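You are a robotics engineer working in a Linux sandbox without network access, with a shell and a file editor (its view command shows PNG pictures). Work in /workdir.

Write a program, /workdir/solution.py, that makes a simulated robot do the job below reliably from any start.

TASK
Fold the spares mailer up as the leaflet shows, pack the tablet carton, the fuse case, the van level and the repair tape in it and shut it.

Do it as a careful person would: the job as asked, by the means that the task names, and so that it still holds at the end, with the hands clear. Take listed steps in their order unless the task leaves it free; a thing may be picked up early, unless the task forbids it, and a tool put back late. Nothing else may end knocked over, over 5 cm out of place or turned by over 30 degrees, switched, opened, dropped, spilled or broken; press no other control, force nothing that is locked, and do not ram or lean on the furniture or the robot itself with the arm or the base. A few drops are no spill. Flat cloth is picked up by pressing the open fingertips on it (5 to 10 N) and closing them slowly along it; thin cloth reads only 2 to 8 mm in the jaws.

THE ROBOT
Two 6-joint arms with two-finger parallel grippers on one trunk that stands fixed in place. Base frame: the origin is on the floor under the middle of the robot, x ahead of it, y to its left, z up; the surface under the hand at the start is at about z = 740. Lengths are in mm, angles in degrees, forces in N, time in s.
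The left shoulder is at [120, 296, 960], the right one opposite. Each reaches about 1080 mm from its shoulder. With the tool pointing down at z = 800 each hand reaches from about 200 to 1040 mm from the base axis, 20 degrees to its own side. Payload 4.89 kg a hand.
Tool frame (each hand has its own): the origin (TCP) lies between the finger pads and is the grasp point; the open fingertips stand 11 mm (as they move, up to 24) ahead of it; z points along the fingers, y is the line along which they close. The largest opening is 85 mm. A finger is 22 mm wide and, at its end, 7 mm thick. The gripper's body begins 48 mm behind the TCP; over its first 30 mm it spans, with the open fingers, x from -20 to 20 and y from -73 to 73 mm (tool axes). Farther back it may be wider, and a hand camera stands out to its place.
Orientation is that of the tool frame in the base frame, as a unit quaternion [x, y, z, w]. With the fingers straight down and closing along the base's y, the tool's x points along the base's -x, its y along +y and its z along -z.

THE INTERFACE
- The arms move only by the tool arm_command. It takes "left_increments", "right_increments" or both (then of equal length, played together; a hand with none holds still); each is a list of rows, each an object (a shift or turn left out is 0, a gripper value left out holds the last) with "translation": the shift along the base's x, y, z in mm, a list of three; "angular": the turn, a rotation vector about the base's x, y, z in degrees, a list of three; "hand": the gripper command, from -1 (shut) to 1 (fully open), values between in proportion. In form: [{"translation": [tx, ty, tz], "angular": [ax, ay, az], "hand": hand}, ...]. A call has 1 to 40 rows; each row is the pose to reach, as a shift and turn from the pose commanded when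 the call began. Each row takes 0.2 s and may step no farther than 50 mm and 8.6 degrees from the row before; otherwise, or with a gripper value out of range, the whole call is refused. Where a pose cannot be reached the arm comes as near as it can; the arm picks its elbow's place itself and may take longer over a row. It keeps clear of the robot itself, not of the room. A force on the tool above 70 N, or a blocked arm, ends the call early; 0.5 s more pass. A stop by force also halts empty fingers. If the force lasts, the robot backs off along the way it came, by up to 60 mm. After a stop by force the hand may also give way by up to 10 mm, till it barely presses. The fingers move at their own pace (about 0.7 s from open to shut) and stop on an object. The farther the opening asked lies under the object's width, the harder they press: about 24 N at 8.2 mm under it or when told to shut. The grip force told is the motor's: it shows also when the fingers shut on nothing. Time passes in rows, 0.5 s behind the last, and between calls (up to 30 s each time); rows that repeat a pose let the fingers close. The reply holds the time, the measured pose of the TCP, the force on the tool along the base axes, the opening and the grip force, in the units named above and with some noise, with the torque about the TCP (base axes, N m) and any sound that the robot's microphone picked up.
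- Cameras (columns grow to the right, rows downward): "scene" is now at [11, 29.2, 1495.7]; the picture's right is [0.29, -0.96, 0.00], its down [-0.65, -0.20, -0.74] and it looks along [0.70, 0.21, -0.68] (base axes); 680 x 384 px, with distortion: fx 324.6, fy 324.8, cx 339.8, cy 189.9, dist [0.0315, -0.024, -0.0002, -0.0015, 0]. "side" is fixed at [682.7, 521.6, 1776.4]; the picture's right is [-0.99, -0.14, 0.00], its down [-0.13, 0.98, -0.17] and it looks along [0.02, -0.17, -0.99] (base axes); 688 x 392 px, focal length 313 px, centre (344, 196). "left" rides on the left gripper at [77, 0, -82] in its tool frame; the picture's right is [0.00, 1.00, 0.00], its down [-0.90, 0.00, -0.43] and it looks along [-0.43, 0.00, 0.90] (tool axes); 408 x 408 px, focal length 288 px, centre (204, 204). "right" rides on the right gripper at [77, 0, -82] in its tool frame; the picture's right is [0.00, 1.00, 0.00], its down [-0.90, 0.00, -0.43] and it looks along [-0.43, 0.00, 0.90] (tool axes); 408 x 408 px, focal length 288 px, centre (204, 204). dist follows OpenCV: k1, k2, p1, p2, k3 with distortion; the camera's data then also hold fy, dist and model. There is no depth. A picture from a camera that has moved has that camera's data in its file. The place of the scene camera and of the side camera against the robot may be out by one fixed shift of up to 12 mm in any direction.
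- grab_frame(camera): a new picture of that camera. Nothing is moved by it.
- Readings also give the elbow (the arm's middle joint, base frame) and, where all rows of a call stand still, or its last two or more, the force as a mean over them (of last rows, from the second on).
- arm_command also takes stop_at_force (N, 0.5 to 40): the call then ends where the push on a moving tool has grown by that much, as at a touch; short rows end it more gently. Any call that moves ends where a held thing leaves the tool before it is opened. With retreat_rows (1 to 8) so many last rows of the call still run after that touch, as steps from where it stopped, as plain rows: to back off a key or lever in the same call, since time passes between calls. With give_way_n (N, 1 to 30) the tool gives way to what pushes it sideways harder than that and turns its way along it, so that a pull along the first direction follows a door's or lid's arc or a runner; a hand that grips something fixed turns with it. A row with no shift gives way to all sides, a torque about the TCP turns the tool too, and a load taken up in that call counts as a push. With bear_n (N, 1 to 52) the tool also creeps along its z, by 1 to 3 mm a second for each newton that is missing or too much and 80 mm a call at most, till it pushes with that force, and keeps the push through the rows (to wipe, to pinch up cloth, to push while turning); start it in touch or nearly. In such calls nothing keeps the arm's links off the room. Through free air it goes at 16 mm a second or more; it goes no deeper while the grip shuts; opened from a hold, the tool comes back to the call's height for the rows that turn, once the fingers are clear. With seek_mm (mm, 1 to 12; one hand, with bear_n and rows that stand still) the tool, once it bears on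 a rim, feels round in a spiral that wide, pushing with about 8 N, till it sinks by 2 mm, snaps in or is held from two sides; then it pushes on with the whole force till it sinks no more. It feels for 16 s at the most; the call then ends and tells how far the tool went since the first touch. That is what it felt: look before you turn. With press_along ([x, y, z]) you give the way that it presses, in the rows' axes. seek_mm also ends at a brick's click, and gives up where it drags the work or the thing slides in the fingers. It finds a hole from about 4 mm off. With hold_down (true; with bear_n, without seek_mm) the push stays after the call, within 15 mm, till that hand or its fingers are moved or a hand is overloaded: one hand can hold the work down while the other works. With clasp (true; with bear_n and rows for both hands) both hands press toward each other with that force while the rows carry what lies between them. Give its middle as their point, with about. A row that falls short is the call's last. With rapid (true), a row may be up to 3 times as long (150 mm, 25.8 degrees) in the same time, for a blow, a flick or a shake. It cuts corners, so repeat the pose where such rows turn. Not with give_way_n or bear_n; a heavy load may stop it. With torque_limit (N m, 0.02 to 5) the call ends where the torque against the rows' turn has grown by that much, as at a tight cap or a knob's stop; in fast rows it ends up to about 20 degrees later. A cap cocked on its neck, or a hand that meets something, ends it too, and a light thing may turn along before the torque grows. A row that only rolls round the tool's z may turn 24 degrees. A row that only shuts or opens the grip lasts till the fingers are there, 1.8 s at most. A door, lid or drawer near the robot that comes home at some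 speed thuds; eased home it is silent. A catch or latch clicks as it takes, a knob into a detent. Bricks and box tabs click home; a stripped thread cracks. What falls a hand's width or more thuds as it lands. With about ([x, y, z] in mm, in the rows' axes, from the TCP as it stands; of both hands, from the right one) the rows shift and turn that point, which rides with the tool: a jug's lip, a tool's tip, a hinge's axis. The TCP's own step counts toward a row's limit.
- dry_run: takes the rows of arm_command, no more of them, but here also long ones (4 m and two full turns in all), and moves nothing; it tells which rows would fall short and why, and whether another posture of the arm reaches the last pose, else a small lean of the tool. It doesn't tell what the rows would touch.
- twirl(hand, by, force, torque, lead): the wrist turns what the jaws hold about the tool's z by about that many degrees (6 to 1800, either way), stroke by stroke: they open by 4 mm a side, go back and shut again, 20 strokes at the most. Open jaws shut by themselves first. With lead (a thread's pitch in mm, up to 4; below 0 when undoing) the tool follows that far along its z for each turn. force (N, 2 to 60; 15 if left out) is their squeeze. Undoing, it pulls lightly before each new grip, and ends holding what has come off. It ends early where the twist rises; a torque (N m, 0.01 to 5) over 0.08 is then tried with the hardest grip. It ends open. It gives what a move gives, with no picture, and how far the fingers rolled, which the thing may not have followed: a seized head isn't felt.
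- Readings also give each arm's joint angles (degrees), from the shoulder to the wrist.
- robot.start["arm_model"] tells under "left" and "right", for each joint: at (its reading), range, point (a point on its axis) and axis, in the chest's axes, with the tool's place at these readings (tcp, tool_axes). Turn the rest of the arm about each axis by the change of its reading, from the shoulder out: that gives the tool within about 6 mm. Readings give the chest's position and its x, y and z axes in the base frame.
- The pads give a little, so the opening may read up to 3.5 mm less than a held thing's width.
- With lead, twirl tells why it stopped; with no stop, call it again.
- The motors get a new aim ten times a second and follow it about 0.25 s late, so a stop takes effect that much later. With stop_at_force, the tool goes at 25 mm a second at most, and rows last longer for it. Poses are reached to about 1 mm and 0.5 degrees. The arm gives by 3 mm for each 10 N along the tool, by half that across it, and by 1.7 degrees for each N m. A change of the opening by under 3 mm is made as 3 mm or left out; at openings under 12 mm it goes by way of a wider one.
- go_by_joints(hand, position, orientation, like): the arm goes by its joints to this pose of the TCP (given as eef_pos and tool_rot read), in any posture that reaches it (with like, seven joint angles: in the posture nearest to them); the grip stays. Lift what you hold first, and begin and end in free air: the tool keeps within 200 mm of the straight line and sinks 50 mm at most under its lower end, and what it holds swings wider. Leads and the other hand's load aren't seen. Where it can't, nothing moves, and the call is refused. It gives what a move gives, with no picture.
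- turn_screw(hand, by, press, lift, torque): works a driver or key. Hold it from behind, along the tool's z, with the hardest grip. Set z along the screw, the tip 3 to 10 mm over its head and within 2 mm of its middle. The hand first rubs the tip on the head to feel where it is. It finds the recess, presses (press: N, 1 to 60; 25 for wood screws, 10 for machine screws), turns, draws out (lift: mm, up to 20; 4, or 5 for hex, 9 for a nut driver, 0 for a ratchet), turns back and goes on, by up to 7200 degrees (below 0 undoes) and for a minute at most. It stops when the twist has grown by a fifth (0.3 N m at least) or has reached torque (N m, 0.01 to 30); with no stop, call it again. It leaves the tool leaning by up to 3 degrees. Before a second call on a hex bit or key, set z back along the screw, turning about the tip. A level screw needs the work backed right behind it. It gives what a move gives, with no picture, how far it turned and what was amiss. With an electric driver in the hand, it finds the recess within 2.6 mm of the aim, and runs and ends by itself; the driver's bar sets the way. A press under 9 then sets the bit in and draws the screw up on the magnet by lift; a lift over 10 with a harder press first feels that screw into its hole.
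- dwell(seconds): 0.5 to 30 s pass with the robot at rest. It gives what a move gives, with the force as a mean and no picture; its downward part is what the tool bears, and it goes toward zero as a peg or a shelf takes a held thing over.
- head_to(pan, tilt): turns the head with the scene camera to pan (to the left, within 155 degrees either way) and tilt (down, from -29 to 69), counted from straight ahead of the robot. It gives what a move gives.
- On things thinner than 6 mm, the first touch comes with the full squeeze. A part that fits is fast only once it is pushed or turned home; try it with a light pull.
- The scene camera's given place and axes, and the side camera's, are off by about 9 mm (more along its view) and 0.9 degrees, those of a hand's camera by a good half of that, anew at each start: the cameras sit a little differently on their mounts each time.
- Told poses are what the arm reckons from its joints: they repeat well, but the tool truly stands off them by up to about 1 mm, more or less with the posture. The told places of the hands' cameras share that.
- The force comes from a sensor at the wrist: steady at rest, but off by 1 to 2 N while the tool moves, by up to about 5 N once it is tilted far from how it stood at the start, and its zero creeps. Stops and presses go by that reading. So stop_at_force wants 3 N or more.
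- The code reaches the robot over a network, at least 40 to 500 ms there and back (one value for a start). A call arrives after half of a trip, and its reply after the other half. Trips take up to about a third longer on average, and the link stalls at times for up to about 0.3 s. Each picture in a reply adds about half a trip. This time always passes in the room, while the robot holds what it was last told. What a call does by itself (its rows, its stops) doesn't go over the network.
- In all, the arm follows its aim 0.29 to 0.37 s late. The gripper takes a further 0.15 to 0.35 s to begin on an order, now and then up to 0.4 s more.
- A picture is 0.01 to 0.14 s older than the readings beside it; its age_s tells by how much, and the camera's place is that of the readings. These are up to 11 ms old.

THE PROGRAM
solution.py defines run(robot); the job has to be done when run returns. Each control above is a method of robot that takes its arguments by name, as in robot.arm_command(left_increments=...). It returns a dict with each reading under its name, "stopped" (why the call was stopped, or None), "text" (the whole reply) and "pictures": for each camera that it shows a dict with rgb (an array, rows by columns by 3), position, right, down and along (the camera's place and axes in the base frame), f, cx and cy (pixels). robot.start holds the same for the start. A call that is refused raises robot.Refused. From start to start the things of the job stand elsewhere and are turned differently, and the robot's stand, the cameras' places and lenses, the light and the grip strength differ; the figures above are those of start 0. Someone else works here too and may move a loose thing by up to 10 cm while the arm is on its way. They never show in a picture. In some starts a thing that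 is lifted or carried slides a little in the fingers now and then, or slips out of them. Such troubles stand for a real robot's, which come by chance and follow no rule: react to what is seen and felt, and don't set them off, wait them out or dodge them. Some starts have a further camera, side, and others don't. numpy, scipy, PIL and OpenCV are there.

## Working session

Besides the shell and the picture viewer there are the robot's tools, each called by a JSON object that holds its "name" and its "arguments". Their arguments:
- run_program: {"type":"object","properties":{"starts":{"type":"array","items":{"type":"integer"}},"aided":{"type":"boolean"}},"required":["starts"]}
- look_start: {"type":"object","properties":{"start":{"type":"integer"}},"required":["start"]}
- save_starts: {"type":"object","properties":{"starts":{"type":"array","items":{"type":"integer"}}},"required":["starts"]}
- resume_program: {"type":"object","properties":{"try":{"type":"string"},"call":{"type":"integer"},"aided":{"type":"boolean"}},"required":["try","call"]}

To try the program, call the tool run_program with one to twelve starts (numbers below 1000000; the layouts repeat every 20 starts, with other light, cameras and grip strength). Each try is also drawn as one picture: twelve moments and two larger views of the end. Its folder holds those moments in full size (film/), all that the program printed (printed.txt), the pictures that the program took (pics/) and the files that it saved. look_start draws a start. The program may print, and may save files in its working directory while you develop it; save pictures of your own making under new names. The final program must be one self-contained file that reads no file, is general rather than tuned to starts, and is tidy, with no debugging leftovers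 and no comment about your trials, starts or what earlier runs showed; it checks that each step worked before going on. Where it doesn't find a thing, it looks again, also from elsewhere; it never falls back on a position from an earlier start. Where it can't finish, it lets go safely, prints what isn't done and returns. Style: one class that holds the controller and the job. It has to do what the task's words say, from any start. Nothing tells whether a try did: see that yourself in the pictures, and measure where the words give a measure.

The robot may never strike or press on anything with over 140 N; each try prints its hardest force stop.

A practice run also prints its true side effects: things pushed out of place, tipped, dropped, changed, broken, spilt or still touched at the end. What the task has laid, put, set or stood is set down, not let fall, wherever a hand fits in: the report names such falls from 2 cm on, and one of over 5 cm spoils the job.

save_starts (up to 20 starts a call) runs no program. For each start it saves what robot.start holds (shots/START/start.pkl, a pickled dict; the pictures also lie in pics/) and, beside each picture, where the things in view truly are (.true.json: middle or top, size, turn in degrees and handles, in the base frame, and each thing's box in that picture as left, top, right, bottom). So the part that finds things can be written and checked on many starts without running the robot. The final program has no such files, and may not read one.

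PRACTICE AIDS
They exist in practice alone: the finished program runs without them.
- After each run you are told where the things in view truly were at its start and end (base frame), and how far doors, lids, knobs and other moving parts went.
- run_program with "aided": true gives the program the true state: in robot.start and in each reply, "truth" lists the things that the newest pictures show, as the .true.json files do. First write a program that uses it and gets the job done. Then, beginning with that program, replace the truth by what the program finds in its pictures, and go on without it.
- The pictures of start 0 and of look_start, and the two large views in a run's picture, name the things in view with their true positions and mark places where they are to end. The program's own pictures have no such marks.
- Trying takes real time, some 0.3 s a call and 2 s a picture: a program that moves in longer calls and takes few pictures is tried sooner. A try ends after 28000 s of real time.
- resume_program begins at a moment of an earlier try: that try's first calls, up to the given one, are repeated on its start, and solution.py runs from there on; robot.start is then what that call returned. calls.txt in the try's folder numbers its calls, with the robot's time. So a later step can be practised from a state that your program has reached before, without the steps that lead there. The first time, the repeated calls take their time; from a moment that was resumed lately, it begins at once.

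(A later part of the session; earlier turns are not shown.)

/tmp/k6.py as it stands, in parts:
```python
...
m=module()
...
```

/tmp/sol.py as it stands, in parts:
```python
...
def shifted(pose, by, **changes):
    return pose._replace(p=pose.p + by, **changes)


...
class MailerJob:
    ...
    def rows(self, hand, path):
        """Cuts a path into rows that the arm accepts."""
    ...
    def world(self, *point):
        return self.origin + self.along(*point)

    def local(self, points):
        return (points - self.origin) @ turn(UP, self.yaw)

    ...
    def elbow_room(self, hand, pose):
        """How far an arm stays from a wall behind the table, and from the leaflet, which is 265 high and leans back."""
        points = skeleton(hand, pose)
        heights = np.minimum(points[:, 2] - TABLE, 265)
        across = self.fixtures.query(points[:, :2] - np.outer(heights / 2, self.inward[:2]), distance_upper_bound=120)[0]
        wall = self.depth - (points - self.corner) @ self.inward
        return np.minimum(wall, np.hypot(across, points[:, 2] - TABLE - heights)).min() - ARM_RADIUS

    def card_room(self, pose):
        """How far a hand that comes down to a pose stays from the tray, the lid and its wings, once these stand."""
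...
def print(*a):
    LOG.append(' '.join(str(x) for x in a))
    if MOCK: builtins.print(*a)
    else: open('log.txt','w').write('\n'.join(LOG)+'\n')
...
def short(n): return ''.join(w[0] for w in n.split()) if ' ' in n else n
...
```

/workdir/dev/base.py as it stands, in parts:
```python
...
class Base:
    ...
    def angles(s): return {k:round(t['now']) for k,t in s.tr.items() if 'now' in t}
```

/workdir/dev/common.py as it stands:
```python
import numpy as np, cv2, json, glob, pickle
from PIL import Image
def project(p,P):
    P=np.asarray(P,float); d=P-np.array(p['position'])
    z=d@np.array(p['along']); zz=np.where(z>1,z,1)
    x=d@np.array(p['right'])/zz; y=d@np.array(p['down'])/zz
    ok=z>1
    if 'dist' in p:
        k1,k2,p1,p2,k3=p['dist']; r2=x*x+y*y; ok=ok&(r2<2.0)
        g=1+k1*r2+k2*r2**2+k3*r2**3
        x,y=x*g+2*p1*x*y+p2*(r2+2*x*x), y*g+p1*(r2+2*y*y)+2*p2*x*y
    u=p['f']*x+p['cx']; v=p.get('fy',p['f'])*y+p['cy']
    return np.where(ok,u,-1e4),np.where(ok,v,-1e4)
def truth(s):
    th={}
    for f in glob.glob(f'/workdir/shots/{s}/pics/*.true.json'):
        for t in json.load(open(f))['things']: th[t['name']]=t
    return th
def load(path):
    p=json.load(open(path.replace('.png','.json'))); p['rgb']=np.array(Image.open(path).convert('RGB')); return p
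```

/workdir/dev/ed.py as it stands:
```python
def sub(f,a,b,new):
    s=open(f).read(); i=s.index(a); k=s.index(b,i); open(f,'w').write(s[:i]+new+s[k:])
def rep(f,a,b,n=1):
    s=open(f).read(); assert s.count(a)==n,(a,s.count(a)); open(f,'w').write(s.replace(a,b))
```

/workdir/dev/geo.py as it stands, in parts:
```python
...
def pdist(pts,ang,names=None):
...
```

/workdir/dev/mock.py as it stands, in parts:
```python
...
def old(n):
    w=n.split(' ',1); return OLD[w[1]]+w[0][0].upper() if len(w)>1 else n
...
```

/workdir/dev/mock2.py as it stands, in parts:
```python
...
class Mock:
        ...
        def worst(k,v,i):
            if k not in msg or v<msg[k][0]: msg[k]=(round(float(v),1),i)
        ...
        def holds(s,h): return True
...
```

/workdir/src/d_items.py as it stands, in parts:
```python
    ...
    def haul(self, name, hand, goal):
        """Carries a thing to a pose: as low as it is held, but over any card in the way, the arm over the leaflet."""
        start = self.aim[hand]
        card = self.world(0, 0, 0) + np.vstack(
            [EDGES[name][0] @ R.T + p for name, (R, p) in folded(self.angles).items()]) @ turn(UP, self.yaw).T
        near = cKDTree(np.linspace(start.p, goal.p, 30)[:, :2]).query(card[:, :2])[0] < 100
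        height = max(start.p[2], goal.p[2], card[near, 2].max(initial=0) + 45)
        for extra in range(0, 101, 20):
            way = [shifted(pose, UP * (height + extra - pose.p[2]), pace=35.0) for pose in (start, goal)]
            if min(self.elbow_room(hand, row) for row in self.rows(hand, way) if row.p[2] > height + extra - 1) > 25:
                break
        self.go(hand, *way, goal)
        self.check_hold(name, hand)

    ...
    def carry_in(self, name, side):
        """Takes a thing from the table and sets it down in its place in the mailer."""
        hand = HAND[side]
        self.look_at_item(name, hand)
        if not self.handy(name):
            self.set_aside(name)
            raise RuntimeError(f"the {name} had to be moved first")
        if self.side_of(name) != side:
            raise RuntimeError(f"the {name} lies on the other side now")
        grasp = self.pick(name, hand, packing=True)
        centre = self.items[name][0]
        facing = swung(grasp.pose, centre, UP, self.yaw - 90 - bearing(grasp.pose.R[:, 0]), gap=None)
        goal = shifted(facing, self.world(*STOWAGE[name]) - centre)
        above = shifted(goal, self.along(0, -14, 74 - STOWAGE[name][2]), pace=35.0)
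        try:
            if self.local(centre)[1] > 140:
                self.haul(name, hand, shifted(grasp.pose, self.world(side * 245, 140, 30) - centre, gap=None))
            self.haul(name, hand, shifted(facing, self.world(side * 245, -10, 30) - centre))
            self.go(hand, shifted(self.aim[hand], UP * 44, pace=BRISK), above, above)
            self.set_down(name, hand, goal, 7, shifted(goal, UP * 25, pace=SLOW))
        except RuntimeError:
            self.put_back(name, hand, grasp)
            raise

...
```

```bash
cd /workdir; cat dev/mock2.py; cat dev/mall.sh dev/mcases.sh dev/msum.py; cat src/dev.py src/mk.sh src/final.sh
```

```text
import cv2,sys,pickle,importlib.util,numpy as np,glob,os
sys.path.insert(0,'/workdir/dev')
from geo import Arm,gripper,pdist,Rot,A,rz,unit
from common import truth,load as loadpic
from mock import old,segd
from scipy.spatial import cKDTree as K
MOD=[]
class Mock:
    class Refused(Exception): pass
    def __init__(s,n,verbose=1):
        s.case=None; s.err={}; s.rng=None
        if ':' in str(n): n,seed=n.split(':'); s.rng=np.random.default_rng([int(seed),sum(map(ord,n))])
        if '_' in str(n):
            import json
            s.case=n; n=int(n.split('start')[1])%20; S=json.load(open(f'/workdir/runs/{s.case}/shots.json'))
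            first=next(x for x in S if len(x['items'])==4); fb=next(x for x in S if 'find_blank' in x['caller'])
            s.err={k:np.array(first['items'][k][0])-fb['items'][k][0] for k in first['items']}
        n=int(n)
        s.start=pickle.load(open(f'/workdir/shots/{n}/start.pkl','rb')); s.T=truth(n); s.no=n; s.v=verbose; s.start.pop('truth',0)
        s.arm={h:Arm(h,s.start) for h in('left','right')}; s.q={h:a.q0.copy() for h,a in s.arm.items()}
        s.cmd={h:a.fk(a.q0)[:2] for h,a in s.arm.items()}; s.g={h:85. for h in s.arm}; s.t=0; s.job=None; s.n=0; s.pics=0
    def leaflet(s):
        j=s.job; P=j.fixtures.data[:-1]; P=P[:len(P)//5]; u=(P-j.corner[:2])@j.edge[:2]; v=(P-j.corner[:2])@j.inward[:2]
        k=(v>330)&(u<1150); v0=np.percentile(v[k],1); k&=v<v0+50; u0,u1=u[k].min(),u[k].max()
        if s.v>1: print('   leaflet u %.0f %.0f v %.0f'%(u0,u1,v0))
        a,b=np.meshgrid(np.linspace(u0,u0+430,43),np.linspace(0,1,34)); a=a.ravel()[:,None]; b=b.ravel()[:,None]
        s.leaf=K(j.corner+a*j.edge+(v0+135*b)*j.inward+b*A(0,0,265))
        if 1:
            L=pickle.load(open('/workdir/dev/leaflets.pkl','rb'))[s.no]; a,b=np.meshgrid(np.linspace(-210,210,43),np.linspace(0,1,34)); s.leaf=K(A(*L['centre'][:2],740)+np.c_[a.ravel(),-96+135*b.ravel(),265*b.ravel()]@rz(L['yaw']).T)
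    def state(s,stopped=None):
        o={'t':s.t,'stopped':stopped,'text':'','pictures':{}}
        for h in s.arm:
            p,R=s.cmd[h]; o[h+'_eef_pos']=list(p); o[h+'_tool_rot']=list(Rot.from_matrix(R).as_quat()); o[h+'_grip_width']=round(max(s.g[h],2.5),1); o[h+'_wrist_force']=[0,0,0]; o[h+'_grasp_force']=20
        return o
    def arm_command(s,left_increments=None,right_increments=None,**kw):
        s.n+=1; inc={h:r for h,r in(('left',left_increments),('right',right_increments)) if r}; N=len(next(iter(inc.values()))); assert N<=40 and all(len(r)==N for r in inc.values())
        base=dict(s.cmd); msg={}; touch={}; stop=None; j=s.job
        f=sys._getframe(); names=[]
        while f:
            if f.f_code.co_filename.endswith('sol.py') and f.f_code.co_name not in('call','move','go','run','jaws','f','insist','<genexpr>'): names.append(f'{f.f_code.co_name}:{f.f_lineno}')
            f=f.f_back
        nm=' '.join(names)
        if 'stop_at_force' in kw and not nm.startswith(('pick','tuck_flap_in')): N=max(1,N-3); stop=f'stopped in row {N}: as much as was asked'
        def worst(k,v,i):
            if k not in msg or v<msg[k][0]: msg[k]=(round(float(v),1),i)
        for i in range(N):
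            for h,r in inc.items():
                p=base[h][0]+r[i]['translation']; R=Rot.from_rotvec(r[i]['angular'],degrees=True).as_matrix()@base[h][1]
                dp=np.linalg.norm(p-s.cmd[h][0]); da=np.linalg.norm(Rot.from_matrix(R@s.cmd[h][1].T).as_rotvec(degrees=True))
                assert dp<=50 and da<=8.6,(dp,da,names)
                q,e=s.arm[h].ik(p,R,s.q[h]); dq=abs(q-s.q[h]).max(); s.q[h]=q; s.cmd[h]=(p,R); s.g[h]=(r[i]['hand']+1)*42.5
                if e>1: worst(h+' IK',-e,i)
                if dq>25: worst(h+' jump',-dq,i)
                m=np.minimum(q-s.arm[h].lim[:,0],s.arm[h].lim[:,1]-q)
                if m.min()<6: worst(f'{h} limit{m.argmin()}',m.min(),i)
                if abs(np.sin(np.radians(q[4])))<.2: worst(h+' sing',abs(np.sin(np.radians(q[4])))*57,i)
                sp=MOD[0].spare_reach(h,MOD[0].Pose(p,R))
                if sp<15 and np.linalg.norm(p[:2]-MOD[0].ARM_AXIS[h])<750: worst(h+' BODY',sp,i)
                H=gripper(s.g[h])@R.T+p
                if j.corner is not None:
                    low=H[H[:,2]<746]
                    if len(low):
                        low=low[j.inside_table(low)>-5]
                        if len(low) and low[:,2].min()<741 and 'rub' not in nm and 'latch' not in nm: worst(h+' table',low[:,2].min()-740,i)
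                    low=H[H[:,2]<775]
                    if len(low) and j.items:
                        d=np.hypot(np.maximum(j.gaps(low,j.handling).min(0),0),np.maximum(low[:,2]-759,0)).min()
                        if d<10: worst(h+' item',d,i)
                    if j.origin is not None and j.angles['front'] and ('set_aside' in nm or 'stow' in nm) and 'rub' not in nm:
                        L=(H[::3]-j.origin)@rz(j.yaw); L=L[(L[:,2]<235)&(abs(L[:,0])<235)&(L[:,1]>-130)&(L[:,1]<290)]
                        if len(L):
                            d=min(pdist(L,{old(k):v for k,v in j.angles.items()}).values())
                            if d<3: worst(h+' card',d,i)
                    if s.v>1 and j.origin is not None:
                        L=(H-j.origin)@rz(j.yaw); L=L[(L[:,2]<235)&(abs(L[:,0])<235)&(L[:,1]>-130)&(L[:,1]<290)]
                        if len(L):
                            for k,d in pdist(L,{old(k):v for k,v in j.angles.items()}).items():
                                if d<4: touch.setdefault(h[0]+':'+k,[]).append(i)
            C={h:s.arm[h].capsules(s.q[h]) for h in s.arm}
            d=min(segd(a,b,c,e)-r1-r2 for a,b,r1 in C['left'][2:] for c,e,r2 in C['right'][2:])
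            if d<25: worst('arms',d,i)
            if np.linalg.norm(s.cmd['left'][0]-s.cmd['right'][0])<320:
                Hs=[gripper(s.g[h])[::5]@s.cmd[h][1].T+s.cmd[h][0] for h in s.arm]; d=K(Hs[0]).query(Hs[1],distance_upper_bound=30)[0].min()
                if d<20: worst('hands',d,i)
            for h in inc:
                for a,b,r in C[h][2:5]:
                    z=min(a[2],b[2])-r-740
                    if z<20: worst(h+' wristlow',z,i)
                    for w in a+(b-a)*np.linspace(0,1,5)[:,None]:
                        if w[0]-r<100 and abs(w[1])-r<150: worst(h+' trunk',w[0]-r,i)
                if j.corner is not None:
                    G=gripper(s.g[h])[::7]
                    P=np.vstack([np.c_[a+(b-a)*np.linspace(0,1,10)[:,None],np.full(10,r)] for a,b,r in C[h][2:]]+[np.c_[G@s.cmd[h][1].T+s.cmd[h][0],np.zeros(len(G))]])
                    d=(s.leaf.query(P[:,:3],distance_upper_bound=120)[0]-P[:,3]).min()
                    if d<5: worst(h+' leaflet',d,i)
                    if j.origin is not None and j.angles['back'] and not j.angles['lid'] and 'raise_back' not in nm and 'shut_lid' not in nm:
                        Q=np.vstack([np.c_[a+(b-a)*np.linspace(0,1,10)[:,None],np.full(10,r+5)] for a,b,r in C[h][1:5]]); L=(Q[:,:3]-j.origin)@rz(j.yaw)
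                        d=min((np.linalg.norm(np.maximum(abs(L-c)-e,0),axis=1)-Q[:,3]).min() for c,e in((A(0,58,110),A(84,4,111)),(A(0,58,110),A(135,4,53)),(A(0,0,30),A(100,58,30))))
                        if d<6.5: worst(h+' armbox',d,i)
                    d=(j.true_wall-P[:,:3]@j.inward-P[:,3]).min()
                    if d<5: worst(h+' wall',d,i)
        s.t+=N*.2+.9
        touch={k:v for k,v in touch.items() if s.v>2 or not any(w in names[0] for w in('roll_side','fold_ear','_front_wall','raise_back','rub','fetch_blank','latch','crease_wing','fold_tuck','shut_lid','pinch'))}
        if s.v and (msg or touch): print('      call',s.n,N,names[:3],msg,{k:(v[0],v[-1]) for k,v in touch.items()})
        return s.state(stop)
    def grab_frame(s,camera):
        s.t+=.4; s.pics+=1; return {'pictures':{camera:s.start['pictures'][camera]},'text':''}
    def head_to(s,**k): s.t+=1.5; return s.state()
    def dwell(s,seconds): s.t+=seconds+.4; return s.state()
def module():
    out=f'/tmp/{os.getpid()}sol.py'; os.system(f'/workdir/src/mk.sh "" {out}')
    sp=importlib.util.spec_from_file_location('solution',out); m=importlib.util.module_from_spec(sp); sp.loader.exec_module(m); m.MOCK=True; MOD.append(m); return m
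def table(j,shot):
    n=j.robot.no; F=glob.glob(f'/workdir/runs/*_start*/survey.pkl'); F=[f for f in F if int(f.split('start')[1].split('/')[0])%20==n]
    if j.robot.case: F=[f'/workdir/runs/{j.robot.case}/survey.pkl']
    if F:
        d=pickle.load(open(sorted(F)[-1],'rb')); j.corner,j.edge,j.inward,j.depth,j.fixtures=d['corner'],d['edge'],d['inward'],d['depth'],K(d['fixtures'])
    else:
        if os.path.exists(f'/workdir/runs/021_start{n+20}'):
            import data; shot=data.pic([x for x in data.shots(f'021_start{n+20}') if x['camera']=='scene'][0])
        type(j).__mro__[-2].find_table(j,shot)
    j.robot.leaflet(); j.true_wall=j.depth+j.corner@j.inward
    if j.robot.rng:
        g=j.robot.rng; j.depth+=g.normal(0,12); j.corner=j.corner+j.inward*g.normal(0,6); j.fixtures=K(j.fixtures.data+g.normal(0,5,2))
if __name__=='__main__':
    m=module(); v=int(sys.argv[1]); os.system('/workdir/src/mk.sh "" /tmp/sol.py')
    class J(m.MailerJob):
        def __init__(s,r): super().__init__(r); r.job=s; s.held={}; s.handling=None; s.moves=0
        def mount_error(s,*a): return np.zeros(6)
        def refine_edge(s,*a): pass
        def find_table(s,shot): table(s,shot)
        def draw_nearer(s,n):
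            r=super().draw_nearer(n); c=s.items[n][0]
            if r: s.items[n]=(c+30*m.heading(m.homeward(s.rubbed,c)),s.items[n][1]); out.append('drag '+s.rubbed[0]+' '+m.short(n))
            return r
        def search_mailer(s,*a): M=s.robot.T['spares mailer']; return A(*M['centre'][:2],740),M['yaw']
        def track(s,shot,shapes=0):
            s.view=shot
            if shapes and len(shapes)>1: s.angles.update(shapes[-1])
            return True
        def crease_angle(s,n,*a): return s.angles[n]
        def spot_item(s,shot,n,*a): t=s.robot.T[n]; return A(*t['centre'][:2],740)+s.robot.err.get(n,0),t['yaw']
        def sight(s,n,*a):
            if n in s.robot.err: s.items[n]=(s.items[n][0]-s.robot.err.pop(n),s.items[n][1])
            g=s.robot.rng
            if g and sys._getframe(1).f_code.co_name=='pick' and g.random()<.22 and s.moves<2:
                for _ in range(30):
                    c=s.items[n][0]+m.heading(g.uniform(0,360))*g.uniform(40,100); y=s.items[n][1]+g.uniform(-25,25)
                    card=s.origin+np.vstack([m.EDGES[k][0]@R.T+p for k,(R,p) in m.folded(s.angles).items()])@m.turn(m.UP,s.yaw).T
                    if s.clearance(c,n)>50 and s.inside_table(c)[0]>50 and np.linalg.norm((card-c)[:,:2],axis=1).min()>55 and cv2.pointPolygonTest(cv2.convexHull(card[:,:2].astype('f4')),tuple(c[:2]),False)<0:
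                        s.items[n]=(c,y); s.moves+=1; out.append(f'MOVE {m.short(n)}{c[:2].astype(int)}'); break
            return True
        def fold_left_side(s):
            super().fold_left_side()
            if s.robot.rng: s.origin=s.origin+A(*s.robot.rng.uniform(-10,8,2),0)
        def place_in_mailer(s,n):
            if not s.items: return None
            s.inn=getattr(s,'inn',{})
            if n not in s.inn: return None
            k=s.inn[n]=s.inn[n]+1
            off=[(20,-25),(-20,25),(20,25),(-20,-25),(50*-np.sign(m.STOWAGE[n][0]),0)][(s.robot.no+len(n))%5]
            return None if k==1 else A(*m.STOWAGE[n][:2])+A(*off)*(k==2)*int(os.environ.get('NUDGE',0))
        def carry_in(s,n,side): super().carry_in(n,side); s.inn[n]=1
        def holds(s,h): return True
        def jaws(s,h,g): s.held[h]=False; super().jaws(h,g)
        def pinch(s,h,w): s.jaws(h,0.); s.held[h]=True
        def pinches(s,h): return s.held.get(h)
        def opening(s,h): return 9.5 if s.aim[h].gap==0 else super().opening(h) if hasattr(s,'held') else 85
        def latch_side_wall(s,side): s.held[m.HAND[side]]=True; return super().latch_side_wall(side)
        def take_readings(s,r): s.readings=r; s.clicks=2
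        def look_at_item(s,n,h): s.handling=n; super().look_at_item(n,h)
        def park(s,h): super().park(h)
        def fold_ear(s,*a): s.handling=None; super().fold_ear(*a)
        def pick(s,n,h,packing=False):
            g=super().pick(n,h,packing); s.last='%s%.0f/c%.0f'%(h[0],np.degrees(np.arccos(-g.pose.R[2,2])),g.cost)
            if packing and g.cost>10: out.append(f'pack {m.short(n)} {s.last}')
            return g
        def set_aside(s,n):
            super().set_aside(n); out.append(f'{m.short(n)} {s.last}->{s.items[n][0][:2].astype(int)}'); s.robot.spots[n]=s.items[n]
        def find_blank(s): s.handling=None; super().find_blank()
        def rub(s,*a,**k): s.rubbed=a[0]; super().rub(*a,**k)
        def twist(s,a):
            s.rubbed=0; super().twist(a)
            if s.rubbed: out.append('twist %.0f clear %.0f'%(a,s.clearance(m.swept([(s.origin,s.yaw)]))))
        def slide(s,a):
            s.rubbed=0; super().slide(a)
            if s.rubbed: out.append("slide %.0f,%.0f clear %.0f"%(a@s.inward,a@s.edge,s.clearance(m.swept([(s.origin,s.yaw)]))))
        def turn_front_wall(s,a,b,c,**k):
            if b==90 and a<90: out.append('route %.0f %s'%(s.clearance(m.swept(s.route())),s.workplace[:2].astype(int)))
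            super().turn_front_wall(a,b,c,**k)
    J.opening=lambda s,h:(9.5 if s.aim[h].gap==0 else s.readings[h+'_grip_width']) if hasattr(s,'held') else 85
    for n in sys.argv[2:]:
        r=Mock(n,v); print('== start',n); out=[]; r.spots={}; j=J(r); j.run(); print('  ',', '.join(out),'| t',round(r.t))
(python3 mock2.py 1 0 1 2 3 4 5 6 7 8 9 > /tmp/m1.txt 2>&1) & python3 mock2.py 1 10 11 12 13 14 15 16 17 18 19 > /tmp/m2.txt 2>&1; wait; cat /tmp/m1.txt /tmp/m2.txt | grep -v "The mailer is folded" | cut -c1-300
# mcases.sh OUT pattern [seeds] : mock over the surveys of earlier runs
C=$(ls -d /workdir/runs/*/survey.pkl | cut -d/ -f4 | grep -E "${2:-.}")
[ -n "$3" ] && C=$(for c in $C; do for k in $3; do echo $c:$k; done; done)
echo $C | xargs -n 6 -P $(nproc) sh -c 'python3 mock2.py 1 "$@" > /tmp/mc_$$.txt 2>&1; cat /tmp/mc_$$.txt' _ | grep -v "The mailer is folded" | cut -c1-400 > $1
import re,sys
cur=None; res={}; W={}
for l in open(sys.argv[1]):
    if l.startswith('== start'): cur=l.split()[-1]; n=int(cur.split('start')[1].split(':')[0])%20
    elif 'Stopped' in l or 'Trying' in l or 'Error' in l: print(cur,l.strip())
    m=re.search(r'route (\S+) \[([^\]]*)\]',l)
    if m: W.setdefault(n,[]).append(','.join(m.group(2).split())+'/%s/t%s'%(m.group(1),l.split()[-1]))
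    for k,v in re.findall(r"'([\w ]+)': \(([-\d.]+)",l):
        key=(n,k); res.setdefault(key,{}); res[key][cur[:3]+cur[-2:]*(':' in cur)]=min(res[key].get(cur[:3]+cur[-2:]*(':' in cur),(99,)),(float(v),l.split("['")[1].split(':')[0]))
for k in sorted(res): print(k,res[k])
for n in sorted(W)*(len(sys.argv)>2): print(n,*W[n])


# ---------------------------------------------------------------- development wrapper
import builtins, json, inspect, time
np.set_printoptions(suppress=True,precision=1)
LOG=[]; MOCK=False; DBG=None
def print(*a):
    LOG.append(' '.join(str(x) for x in a))
    if MOCK: builtins.print(*a)
    else: open('log.txt','w').write('\n'.join(LOG)+'\n')
NAMES={'front wall':'front','back wall':'back','tuck flap':'tuck','left lid wing':'left wing','right lid wing':'right wing'}
class Spy:
    def __init__(s,robot):
        s._r=robot; s.start=robot.start; s.Refused=robot.Refused; s.tr={}; s.n=0; s.fresh={}; s.take(robot.start)
    def take(s,o):
        if o.get('truth'): s.fresh={}
        for t in o.get('truth',[]) or []:
            n=t['name'].replace('spares mailer ',''); n=NAMES.get(n,n)
            if 'centre' in t and n in list(ITEMS)+['spares mailer'] and n in s.tr and not MOCK:
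                d=vec(*t['centre'])-s.tr[n]['centre']
                if n in ITEMS and np.linalg.norm(d)>15 and t['centre'][2]<752 and s.tr[n]['centre'][2]<752: print('   MOVED',s.n,n,d)
            s.tr[n]=t; s.fresh[n]=t
    def __getattr__(s,name):
        f=getattr(s._r,name)
        def call(**kw):
            o=f(**kw); s.take(o); s.n+=1
            if o.get('stopped') and not MOCK and 'as much as' not in o['stopped']: print('   STOP',s.n,o['stopped'][:110],where())
            for l in o.get('text','').split('\n'):
                if any(w in l for w in ('short','sound','click','thud','heard')): print('   TEXT',s.n,l[:200],where())
            return o
        return call
def where(): return '/'.join([f.function for f in inspect.stack() if f.function not in('where','call','move','go','insist','<module>','<genexpr>','<listcomp>','f','run','jaws')][:2])
def short(n): return ''.join(w[0] for w in n.split()) if ' ' in n else n
class Dev(MailerJob):
    def __init__(s,robot):
        super().__init__(Spy(robot)); s.shots=[]; s.aided=bool(robot.start.get('truth'))
    def picture(s,camera):
        shot=super().picture(camera)
        if not MOCK:
            s.shots.append(dict(n=s.robot.n,camera=camera,truth=dict(s.robot.fresh),alltruth=dict(s.robot.tr),origin=s.origin,yaw=s.yaw,angles=dict(s.angles),items=dict(s.items),mounts=s.mount_errors.copy(),table=[s.corner,s.edge,s.inward,s.depth,s.workplace],readings={k:v for k,v in s.readings.items() if k not in('pictures','truth','arm_model','text')},caller=[f.function for f in inspect.stack()[1:7]]))
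            json.dump(s.shots,open('shots.json','w'),default=lambda o:np.asarray(o).tolist())
        return shot
    def tag(s): return f"{s.robot.n} t{s.readings['t']:.0f}"
    def hands(s): return ' | '+' '.join(f"{h[0].upper()} {np.round(s.readings[h+'_wrist_force'])} {s.opening(h)}" for h in('left','right'))
    def state(s):
        m=s.robot.tr.get('spares mailer')
        if not m or s.origin is None: return ''
        return 'off %s %.1f tilt %s '%(s.local(vec(*m['centre']))[:2],wrap(m['yaw']-s.yaw),m['tilt'])+' '.join(f"{short(k)}={t['now']:.0f}" for k,t in s.robot.fresh.items() if 'now' in t and abs(t['now'])>2 and abs(t['now']-s.angles[k])>2.5)
    def note(s,tag,*cams):
        if s.aided and not MOCK:
            for c in cams: s.picture(c)
        print(s.tag(),tag,s.state() if cams else '',s.hands())
    def best_fit(s,*a):
        r=super().best_fit(*a); s.fits.append('%.2f'%r[0]); return r
    def track(s,shot,*a):
        s.fits=[]; o=s.origin; r=super().track(shot,*a)
        print(s.tag(),'track',s.shots[-1]['camera'][0],r,'/'.join(s.fits),'moved %.0f'%np.linalg.norm(s.origin-o),s.state()); return r
    def crease_angle(s,name,*a):
        r=super().crease_angle(name,*a); print('      crease',name,r,'true',s.robot.fresh.get(name,{}).get('now')); return r
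    def sight(s,name,shot):
        r=super().sight(name,shot); t=s.robot.tr.get(name)
        print(s.tag(),'sight',short(name),r,*([(s.items[name][0]-t['centre'])[:2],round(wrap(s.items[name][1]-t['yaw'],180))] if t else [s.items[name][0][:2]])); return r
    def place_in_mailer(s,name):
        r=super().place_in_mailer(name); t=s.robot.tr.get(name)
        if r is not None: print(s.tag(),'in',short(name),r,*([s.local(vec(*t['centre'])),'yaw',round(wrap(t['yaw']-s.yaw-90,180)),'tilt',t['tilt']] if t else []))
        return r
    def refine_edge(s,shot):
        c=s.corner; super().refine_edge(shot); print('table',c,bearing(s.edge),s.depth,'edge shift %.0f'%((s.corner-c)@s.inward),'now %.0f'%(s.corner@s.inward),'work',s.workplace,'mounts',s.mount_errors)
def after(name,*cams):
    def f(s,*a,**k):
        try: return getattr(MailerJob,name)(s,*a,**k)
        finally: s.note(name+str([x if isinstance(x,(str,int)) else round(float(x)) for x in a if np.isscalar(x)]),*cams)
    setattr(Dev,name,f)
for n in('twist','slide','pick','set_down','pinch','draw_nearer'): after(n)
for n in('fetch_blank','latch_side_wall','wait'): after(n,'scene')
def run(robot):
    import pickle
    class J(Dev):
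        def survey(j):
            super().survey(); pickle.dump(dict(corner=j.corner,edge=j.edge,inward=j.inward,depth=j.depth,fixtures=j.fixtures.data,workplace=j.workplace),open('survey.pkl','wb'))
    j=J(robot); j.run(); j.note('end','scene')

#!/bin/bash
# mk.sh [extra runner]  -> dev build in ../solution.py
cd /workdir/src; cat a_head.py b_motion.py c_see.py d_items.py e_fold.py f_shut.py dev.py $1 > ${2:-../solution.py}
#!/bin/bash
cd /workdir/src; cat a_head.py b_motion.py c_see.py d_items.py e_fold.py f_shut.py > ../solution.py
python3 - <<'PY'
import ast,re
s=open('/workdir/solution.py').read(); t=ast.parse(s)
names=[n.name for n in ast.walk(t) if isinstance(n,(ast.FunctionDef,ast.ClassDef))]
for n in t.body:
    if isinstance(n,ast.Assign):
        for x in ast.walk(n.targets[0]):
            if isinstance(x,ast.Name): names.append(x.id)
    if isinstance(n,(ast.Import,ast.ImportFrom)): names+=[a.asname or a.name for a in n.names]
print('unused:',[n for n in names if len(re.findall(r'\b'+n+r'\b',s))<2])
print('lines',s.count('\n'),'longest',max(map(len,s.split('\n'))),'truth' in s,'open(' in s)
PY
```

```bash
cd /workdir/dev; awk '/== start/{c=$3} /haul.*card/{print c, $0}' /tmp/after.txt | cut -c1-170 | head -50; grep -n "def pdist" -A14 geo.py; grep -n "def gripper" -A22 geo.py
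```

```text
024_start46       call 211 11 ['haul:959', 'carry_in:1082', 'stow:1095'] {'left card': (-1.5, 1)} {}
024_start49       call 206 10 ['haul:959', 'carry_in:1081', 'stow:1095'] {'left card': (-0.9, 9)} {}
024_start49       call 207 8 ['haul:959', 'carry_in:1082', 'stow:1095'] {'left card': (-0.9, 0)} {}
024_start43       call 211 4 ['haul:959', 'carry_in:1081', 'stow:1095'] {'right card': (0.9, 2)} {}
024_start43       call 212 9 ['haul:959', 'carry_in:1082', 'stow:1095'] {'right card': (0.9, 0)} {}
024_start44       call 181 8 ['haul:959', 'carry_in:1081', 'stow:1095'] {'right card': (2.9, 5)} {}
031_start86       call 211 11 ['haul:959', 'carry_in:1082', 'stow:1095'] {'left card': (-1.4, 1)} {}
025_start63       call 211 4 ['haul:959', 'carry_in:1081', 'stow:1095'] {'right card': (0.9, 2)} {}
025_start63       call 212 9 ['haul:959', 'carry_in:1082', 'stow:1095'] {'right card': (0.9, 0)} {}
025_start69       call 206 10 ['haul:959', 'carry_in:1081', 'stow:1095'] {'left card': (-1.2, 8)} {}
025_start69       call 207 8 ['haul:959', 'carry_in:1082', 'stow:1095'] {'left card': (-1.2, 0)} {}
028_start86       call 211 11 ['haul:959', 'carry_in:1082', 'stow:1095'] {'left card': (-1.4, 1)} {}
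032_start109       call 206 10 ['haul:959', 'carry_in:1081', 'stow:1095'] {'left card': (-0.7, 9)} {}
032_start109       call 207 8 ['haul:959', 'carry_in:1082', 'stow:1095'] {'left card': (-0.7, 0)} {}
032_start114       call 199 4 ['haul:959', 'carry_in:1081', 'stow:1095'] {'right card': (0.2, 3)} {}
032_start114       call 200 9 ['haul:959', 'carry_in:1082', 'stow:1095'] {'right card': (0.2, 0)} {}
034_start134       call 201 4 ['haul:959', 'carry_in:1081', 'stow:1095'] {'right card': (1.8, 3)} {}
034_start134       call 202 8 ['haul:959', 'carry_in:1082', 'stow:1095'] {'right card': (1.8, 0)} {}
034_start136       call 204 4 ['haul:959', 'carry_in:1081', 'stow:1095'] {'right card': (1.0, 3)} {}
034_start136       call 205 9 ['haul:959', 'carry_in:1082', 'stow:1095'] {'right card': (1.0, 0)} {}
034_start137       call 204 4 ['haul:959', 'carry_in:1081', 'stow:1095'] {'right card': (1.4, 2)} {}
034_start137       call 205 9 ['haul:959', 'carry_in:1082', 'stow:1095'] {'right card': (1.4, 0)} {}
044_start143       call 211 4 ['haul:959', 'carry_in:1081', 'stow:1095'] {'right card': (0.9, 2)} {}
044_start143       call 212 9 ['haul:959', 'carry_in:1082', 'stow:1095'] {'right card': (0.9, 0)} {}
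044_start146       call 211 12 ['haul:959', 'carry_in:1082', 'stow:1095'] {'left card': (-1.3, 2)} {}
044_start147       call 204 4 ['haul:959', 'carry_in:1081', 'stow:1095'] {'right card': (1.4, 2)} {}
044_start147       call 205 9 ['haul:959', 'carry_in:1082', 'stow:1095'] {'right card': (1.4, 0)} {}
052_start203       call 211 4 ['haul:959', 'carry_in:1081', 'stow:1095'] {'right card': (1.0, 3)} {}
052_start203       call 212 9 ['haul:959', 'carry_in:1082', 'stow:1095'] {'right card': (1.0, 0)} {}
052_start206       call 211 11 ['haul:959', 'carry_in:1082', 'stow:1095'] {'left card': (-1.5, 1)} {}
052_start207       call 204 4 ['haul:959', 'carry_in:1081', 'stow:1095'] {'right card': (0.9, 3)} {}
052_start207       call 205 9 ['haul:959', 'carry_in:1082', 'stow:1095'] {'right card': (0.9, 0)} {}
060_start226       call 211 11 ['haul:959', 'carry_in:1082', 'stow:1095'] {'left card': (-1.5, 1)} {}
060_start227       call 204 4 ['haul:959', 'carry_in:1081', 'stow:1095'] {'right card': (1.4, 2)} {}
060_start227       call 205 9 ['haul:959', 'carry_in:1082', 'stow:1095'] {'right card': (1.4, 0)} {}
060_start229       call 206 10 ['haul:959', 'carry_in:1081', 'stow:1095'] {'left card': (-0.7, 9)} {}
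060_start229       call 207 8 ['haul:959', 'carry_in:1082', 'stow:1095'] {'left card': (-0.7, 0)} {}
76:def pdist(pts,ang,names=None):
77-    out={}
78-    for n,(R,t) in panels(ang).items():
79-        if names and n not in names: continue
80-        q=(pts-t)@R; P=A(PAN[n][3]); E=np.roll(P,-1,0)-P
81-        N=np.c_[E[:,1],-E[:,0]]/np.linalg.norm(E,axis=1)[:,None]
82-        if N[0]@(P[0]-P.mean(0))<0: N=-N
83-        d=(q[:,:2]@N.T-(N*P).sum(1)).max(1); z=abs(q[:,2]-1.5)-1.5
84-        out[n]=float((np.hypot(np.maximum(d,0),np.maximum(z,0))+np.minimum(np.maximum(d,z),0)).min())
85-    return out
86-def near(pts,ang,lim=8):
87-    d=pdist(pts,ang); d['table']=pts[:,2].min(); return {k:round(float(v),1) for k,v in d.items() if v<lim}
88-def tip(point,z,x,g=0):
89-    R=frame(z,x); return A(point)-R[:,2]*tiplen(g),R,g
90-def draw(ang,hands,views=((0,-1,.05),(1,0,.05),(0,-.01,1)),S=1.0):
40:def gripper(g):
41-    g=round(g)
42-    if g in _c: return _c[g]
43-    L=tiplen(g); y=g/2
44-    kn=A(y+25,L-50); el=A(62+4*g/85,-71-10*g/85)
45-    F=[boxpts((-11,y,L-38),(11,y+6.3,L),2),boxpts((-7.5,y+6,L-42),(7.5,y+13.5,L-7),2.5),link((y+7.5,L-45),kn,6.5,13),link(kn,el,6.5,17,4),link((y+7.5,L-45),(13,-78),6.5,19,4),link(el,(31,-84),6,10,4)]
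46-    F=np.vstack(F); F=np.vstack([F,F*A(1,-1,1)])
47-    B=[boxpts((-17,-18,-80),(17,18,-56),5)]
48-    for z in range(-68,-200,-6):
49-        a=np.linspace(0,2*np.pi,36,endpoint=False); r=min(39,22+(-68-z)*.8); B.append(np.c_[r*np.cos(a),r*np.sin(a),a*0+z])
50-    C=boxpts((-14,-17,-34),(14,17,0),4)@np.array([[.9026,0,.4305],[0,1,0],[-.4305,0,.9026]])+A(77,0,-82)
51-    _c[g]=np.vstack([F]+B+[C,boxpts((-54,-21,-128),(-30,21,-83),4),boxpts((35,-6,-125),(75,6,-105),5)]); return _c[g]
52-def hand(p,R,g): return gripper(g)@R.T+p
53-# panel: parent, pivot(x,y), outward direction, outline
54-def mir(P): return [(-x,y) for x,y in P]
55-def sym(P): return P+mir(P)[::-1]
56-PAN={'base':(None,(0,0),(0,0),sym([(98.2,-56.5),(98.2,56.5)])),
57- 'front':('base',(0,-56.5),(0,-1),sym([(95,-56.5),(95,-114.5)])),
58- 'back':('base',(0,56.5),(0,1),sym([(95,56.5),(95,114.8)])),
59- 'lid':('back',(0,114.8),(0,1),sym([(87,114.8),(87,224.2)])),
60- 'tuck':('lid',(0,224.2),(0,1),sym([(84,224.2),(84,255),(78,270),(64,276)]))}
61-for s_,n in ((1,'R'),(-1,'L')):
62-    f=(lambda P:P) if s_>0 else mir
```

```bash
cd /workdir/dev; python3 - <<'E'
s=open('mock2.py').read()
a="""                            d=min(pdist(L,{old(k):v for k,v in j.angles.items()}).values())
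                            if d<3: worst(h+' card',d,i)
"""
b="""                            D=pdist(L,{old(k):v for k,v in j.angles.items()}); d=min(D.values())
                            if d<(15 if 'haul' in nm else 3) and not nm.startswith('set_down'): worst(h+' card',d,i)
                            if d<15 and 'haul' in nm and os.environ.get('HAUL'): print('        ',j.handling,s.n,i,min(D,key=D.get),round(d,1),'p',j.local(p).round(),'x',(R[:,0]@rz(j.yaw)).round(2),'z',(R[:,2]@rz(j.yaw)).round(2),'item',j.local(j.items[j.handling][0]).round())
"""
assert a in s
open('mock2.py','w').write(s.replace(a,b))
E
(HAUL=1 python3 mock2.py 1 024_start46 024_start49 024_start44 > /tmp/a.txt 2>&1 &
HAUL=1 python3 mock2.py 1 024_start43 032_start114 034_start136 > /tmp/b.txt 2>&1; wait); cat /tmp/a.txt /tmp/b.txt | cut -c1-260
```

```text
== start 024_start46
         fuse case 211 1 wingL -1.5 p [-239.  121.   57.] x [ 0.9 -0.4 -0.3] z [-0.3  0.1 -0.9] item [-100.  360.    0.]
         fuse case 211 2 wingL -1.4 p [-240.  104.   57.] x [ 0.8 -0.5 -0.3] z [-0.3  0.2 -0.9] item [-100.  360.    0.]
      call 211 11 ['haul:959', 'carry_in:1082', 'stow:1095'] {'left card': (-1.5, 1)} {}
The mailer is folded, packed and shut.
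   vl l0/c0->[310  70], rt l0/c0->[320 -50], slide -80,0 clear 69, route 54 [520  90], drag l tc, tc r22/c58->[810 -80], fc l43/c73->[880 190] | t 824
== start 024_start49
      call 102 28 ['fold_ear:1246', 'fold_front:1406', 'fold:1437'] {'right item': (9.4, 8)} {}
         fuse case 206 7 wingL 0.6 p [-222.  163.   57.] x [ 0.7 -0.7 -0.3] z [-0.2  0.2 -0.9] item [-100.  360.    0.]
         fuse case 206 8 wingL -0.9 p [-240.  135.   57.] x [ 0.7 -0.7 -0.3] z [-0.2  0.2 -0.9] item [-100.  360.    0.]
         fuse case 206 9 wingL -0.9 p [-240.  135.   57.] x [ 0.7 -0.7 -0.3] z [-0.2  0.2 -0.9] item [-100.  360.    0.]
      call 206 10 ['haul:959', 'carry_in:1081', 'stow:1095'] {'left card': (-0.9, 9)} {}
         fuse case 207 0 wingL -0.9 p [-240.  135.   57.] x [ 0.7 -0.7 -0.3] z [-0.2  0.2 -0.9] item [-100.  360.    0.]
      call 207 8 ['haul:959', 'carry_in:1082', 'stow:1095'] {'left card': (-0.9, 0)} {}
The mailer is folded, packed and shut.
   tc l12/c18->[280  70], vl l0/c0->[300 -50], rt l0/c0->[ 390 -120], twist 39 clear 158, slide -28,0 clear 169, route 36 [520  90], fc r43/c229->[880 190] | t 801
== start 024_start44
         tablet carton 181 5 wingR 2.9 p [227. 161.  57.] x [-0.5 -0.8 -0.3] z [ 0.2  0.3 -0.9] item [160. 300.   0.]
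      call 181 8 ['haul:959', 'carry_in:1081', 'stow:1095'] {'right card': (2.9, 5)} {}
         fuse case 199 7 wingR 10.9 p [205. 185.  57.] x [-0.4 -0.8 -0.3] z [ 0.2  0.3 -0.9] item [ 80. 370.   0.]
         fuse case 199 8 wingR 11.9 p [223. 159.  57.] x [-0.4 -0.8 -0.3] z [ 0.2  0.3 -0.9] item [ 80. 370.   0.]
      call 199 11 ['haul:959', 'carry_in:1081', 'stow:1095'] {'right card': (10.9, 7)} {}
      call 236 7 ['haul:959', 'carry_in:1082', 'stow:1095'] {'left BODY': (9.7, 5)} {}
      call 237 11 ['carry_in:1083', 'stow:1095', 'pack:1111'] {'left BODY': (14.9, 0)} {}
The mailer is folded, packed and shut.
   vl l0/c0->[270 -30], slide -82,-0 clear 22, route 34 [440 100], rt l0/c0->[800 190], tc l43/c49->[740 -60], fc l37/c37->[810  20] | t 792
== start 024_start43
         fuse case 211 1 wingR 5.1 p [232. 156.  57.] x [-0.8 -0.6 -0.3] z [ 0.3  0.2 -0.9] item [230. 180.   0.]
         fuse case 211 2 wingR 0.9 p [239. 136.  57.] x [-0.8 -0.6 -0.3] z [ 0.3  0.2 -0.9] item [230. 180.   0.]
         fuse case 211 3 wingR 0.9 p [239. 136.  57.] x [-0.8 -0.6 -0.3] z [ 0.3  0.2 -0.9] item [230. 180.   0.]
      call 211 4 ['haul:959', 'carry_in:1081', 'stow:1095'] {'right card': (0.9, 2)} {}
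         fuse case 212 0 wingR 0.9 p [239. 136.  57.] x [-0.8 -0.6 -0.3] z [ 0.3  0.2 -0.9] item [230. 180.   0.]
         fuse case 212 1 wingR 12.9 p [240. 114.  57.] x [-0.7 -0.7 -0.3] z [ 0.2  0.2 -0.9] item [230. 180.   0.]
      call 212 9 ['haul:959', 'carry_in:1082', 'stow:1095'] {'right card': (0.9, 0)} {}
The mailer is folded, packed and shut.
   fc l0/c0->[ 680 -180], vl r0/c0->[ 790 -120], rt r0/c0->[ 780 -230], twist -19 clear 44, slide -119,60 clear 133, slide -47,25 clear 119, route 58 [500  50], tc l37/c58->[680 280], pack fc r20/c15 | t 808
== start 032_start114
      call 36 11 ['travel:457', 'pick:928', 'set_aside:1032'] {'left limit2': (5.6, 10)} {}
         tablet carton 199 1 wingR 3.5 p [232. 156.  57.] x [-0.8 -0.6 -0.3] z [ 0.3  0.2 -0.9] item [230. 180.   0.]
         tablet carton 199 2 wingR 0.2 p [239. 136.  57.] x [-0.8 -0.6 -0.3] z [ 0.3  0.2 -0.9] item [230. 180.   0.]
         tablet carton 199 3 wingR 0.2 p [239. 136.  57.] x [-0.8 -0.6 -0.3] z [ 0.3  0.2 -0.9] item [230. 180.   0.]
      call 199 4 ['haul:959', 'carry_in:1081', 'stow:1095'] {'right card': (0.2, 3)} {}
         tablet carton 200 0 wingR 0.2 p [239. 136.  57.] x [-0.8 -0.6 -0.3] z [ 0.3  0.2 -0.9] item [230. 180.   0.]
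         tablet carton 200 1 wingR 14.6 p [240. 114.  57.] x [-0.7 -0.7 -0.3] z [ 0.2  0.2 -0.9] item [230. 180.   0.]
      call 200 9 ['haul:959', 'carry_in:1082', 'stow:1095'] {'right card': (0.2, 0)} {}
The mailer is folded, packed and shut.
   tc l0/c0->[ 690 -170], vl r0/c0->[ 810 -190], rt r0/c0->[ 790 -300], twist 45 clear 130, twist 39 clear 59, slide -127,-0 clear 212, slide -47,-0 clear 245, route 53 [510  60], fc l43/c79->[690 290], pack tc r20/c16 | t 835
== start 034_start136
         fuse case 204 1 wingR 4.2 p [232. 156.  57.] x [-0.8 -0.6 -0.3] z [ 0.3  0.2 -0.9] item [230. 180.   0.]
         fuse case 204 2 wingR 1.0 p [239. 136.  57.] x [-0.8 -0.6 -0.3] z [ 0.3  0.2 -0.9] item [230. 180.   0.]
         fuse case 204 3 wingR 1.0 p [239. 136.  57.] x [-0.8 -0.6 -0.3] z [ 0.3  0.2 -0.9] item [230. 180.   0.]
      call 204 4 ['haul:959', 'carry_in:1081', 'stow:1095'] {'right card': (1.0, 3)} {}
         fuse case 205 0 wingR 1.0 p [239. 136.  57.] x [-0.8 -0.6 -0.3] z [ 0.3  0.2 -0.9] item [230. 180.   0.]
         fuse case 205 1 wingR 13.9 p [240. 114.  57.] x [-0.7 -0.7 -0.3] z [ 0.2  0.2 -0.9] item [230. 180.   0.]
      call 205 9 ['haul:959', 'carry_in:1082', 'stow:1095'] {'right card': (1.0, 0)} {}
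The mailer is folded, packed and shut.
   fc l12/c12->[ 670 -160], vl r0/c0->[ 780 -120], rt r0/c0->[ 670 -280], slide -133,-0 clear 85, slide -53,-0 clear 98, route 59 [490  70], tc l43/c49->[670 300], pack fc r20/c15 | t 787
```

```bash
cd /workdir/src; PYTHONPATH=../dev python3 - <<'E'
from ed import rep
rep('d_items.py','''            if min(self.elbow_room(hand, row) for row in self.rows(hand, way) if row.p[2] > height + extra - 1) > 25:
                break
''','''            level = [row for row in self.rows(hand, way) if row.p[2] > height + extra - 1]
            if all(min(self.elbow_room(hand, row), self.card_room(row)) > 25 for row in level):
                break
''',1)
rep('d_items.py','''            if self.local(centre)[1] > 140:
                self.haul(name, hand, shifted(grasp.pose, self.world(side * 245, 140, 30) - centre, gap=None))
''','''            if self.local(centre)[1] > 30:
                # Wide of the lid's wing, which the camera would brush as the hand turns.
                self.haul(name, hand, shifted(facing, self.world(side * 280, min(140, self.local(centre)[1]), 30) - centre))
''',1)
E
cd ../dev; python3 - <<'E'
s=open('mock2.py').read()
a="""        def holds(s,h): return True
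"""
b=a+"""        def haul(s,n,h,g):
            z=max(s.aim[h].p[2],g.p[2]); s.robot.top=0; super().haul(n,h,g)
            if s.robot.top>z+5: out.append('HIGH %s %.0f'%(m.short(n),s.robot.top-z))
"""
s=s.replace(a,b)
a="""                if e>1: worst(h+' IK',-e,i)
"""
s=s.replace(a,a+"                s.top=max(getattr(s,'top',0),p[2])\n")
open('mock2.py','w').write(s)
E
time bash mcases.sh /tmp/after2.txt; python3 msum.py /tmp/after2.txt | cut -c1-330
```

```text
(3, 'right card') {'052': (14.9, 'haul')}
(4, 'left BODY') {'024': (9.7, 'haul'), '031': (12.7, 'haul'), '028': (12.7, 'haul'), '044': (9.7, 'haul'), '052': (6.7, 'haul')}
(4, 'right leaflet') {'031': (4.7, 'fold_ear'), '028': (4.7, 'fold_ear')}
(4, 'right trunk') {'060': (99,)}
(7, 'right card') {'052': (12.8, 'haul'), '060': (13.0, 'haul')}
(9, 'left trunk') {'044': (88.7, 'set_down')}
(9, 'right item') {'024': (9.4, 'fold_ear'), '025': (8.4, 'fold_ear'), '052': (9.4, 'fold_ear')}
(14, 'left limit2') {'028': (5.6, 'travel'), '031': (5.6, 'travel'), '032': (5.6, 'travel'), '034': (5.6, 'travel'), '044': (5.6, 'travel'), '060': (5.6, 'travel')}
(14, 'right card') {'032': (14.6, 'haul')}
(16, 'right card') {'034': (14.9, 'haul')}
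(17, 'right card') {'034': (13.0, 'haul')}
real	4m45.792s
user	8m59.424s
sys	0m1.188s
```

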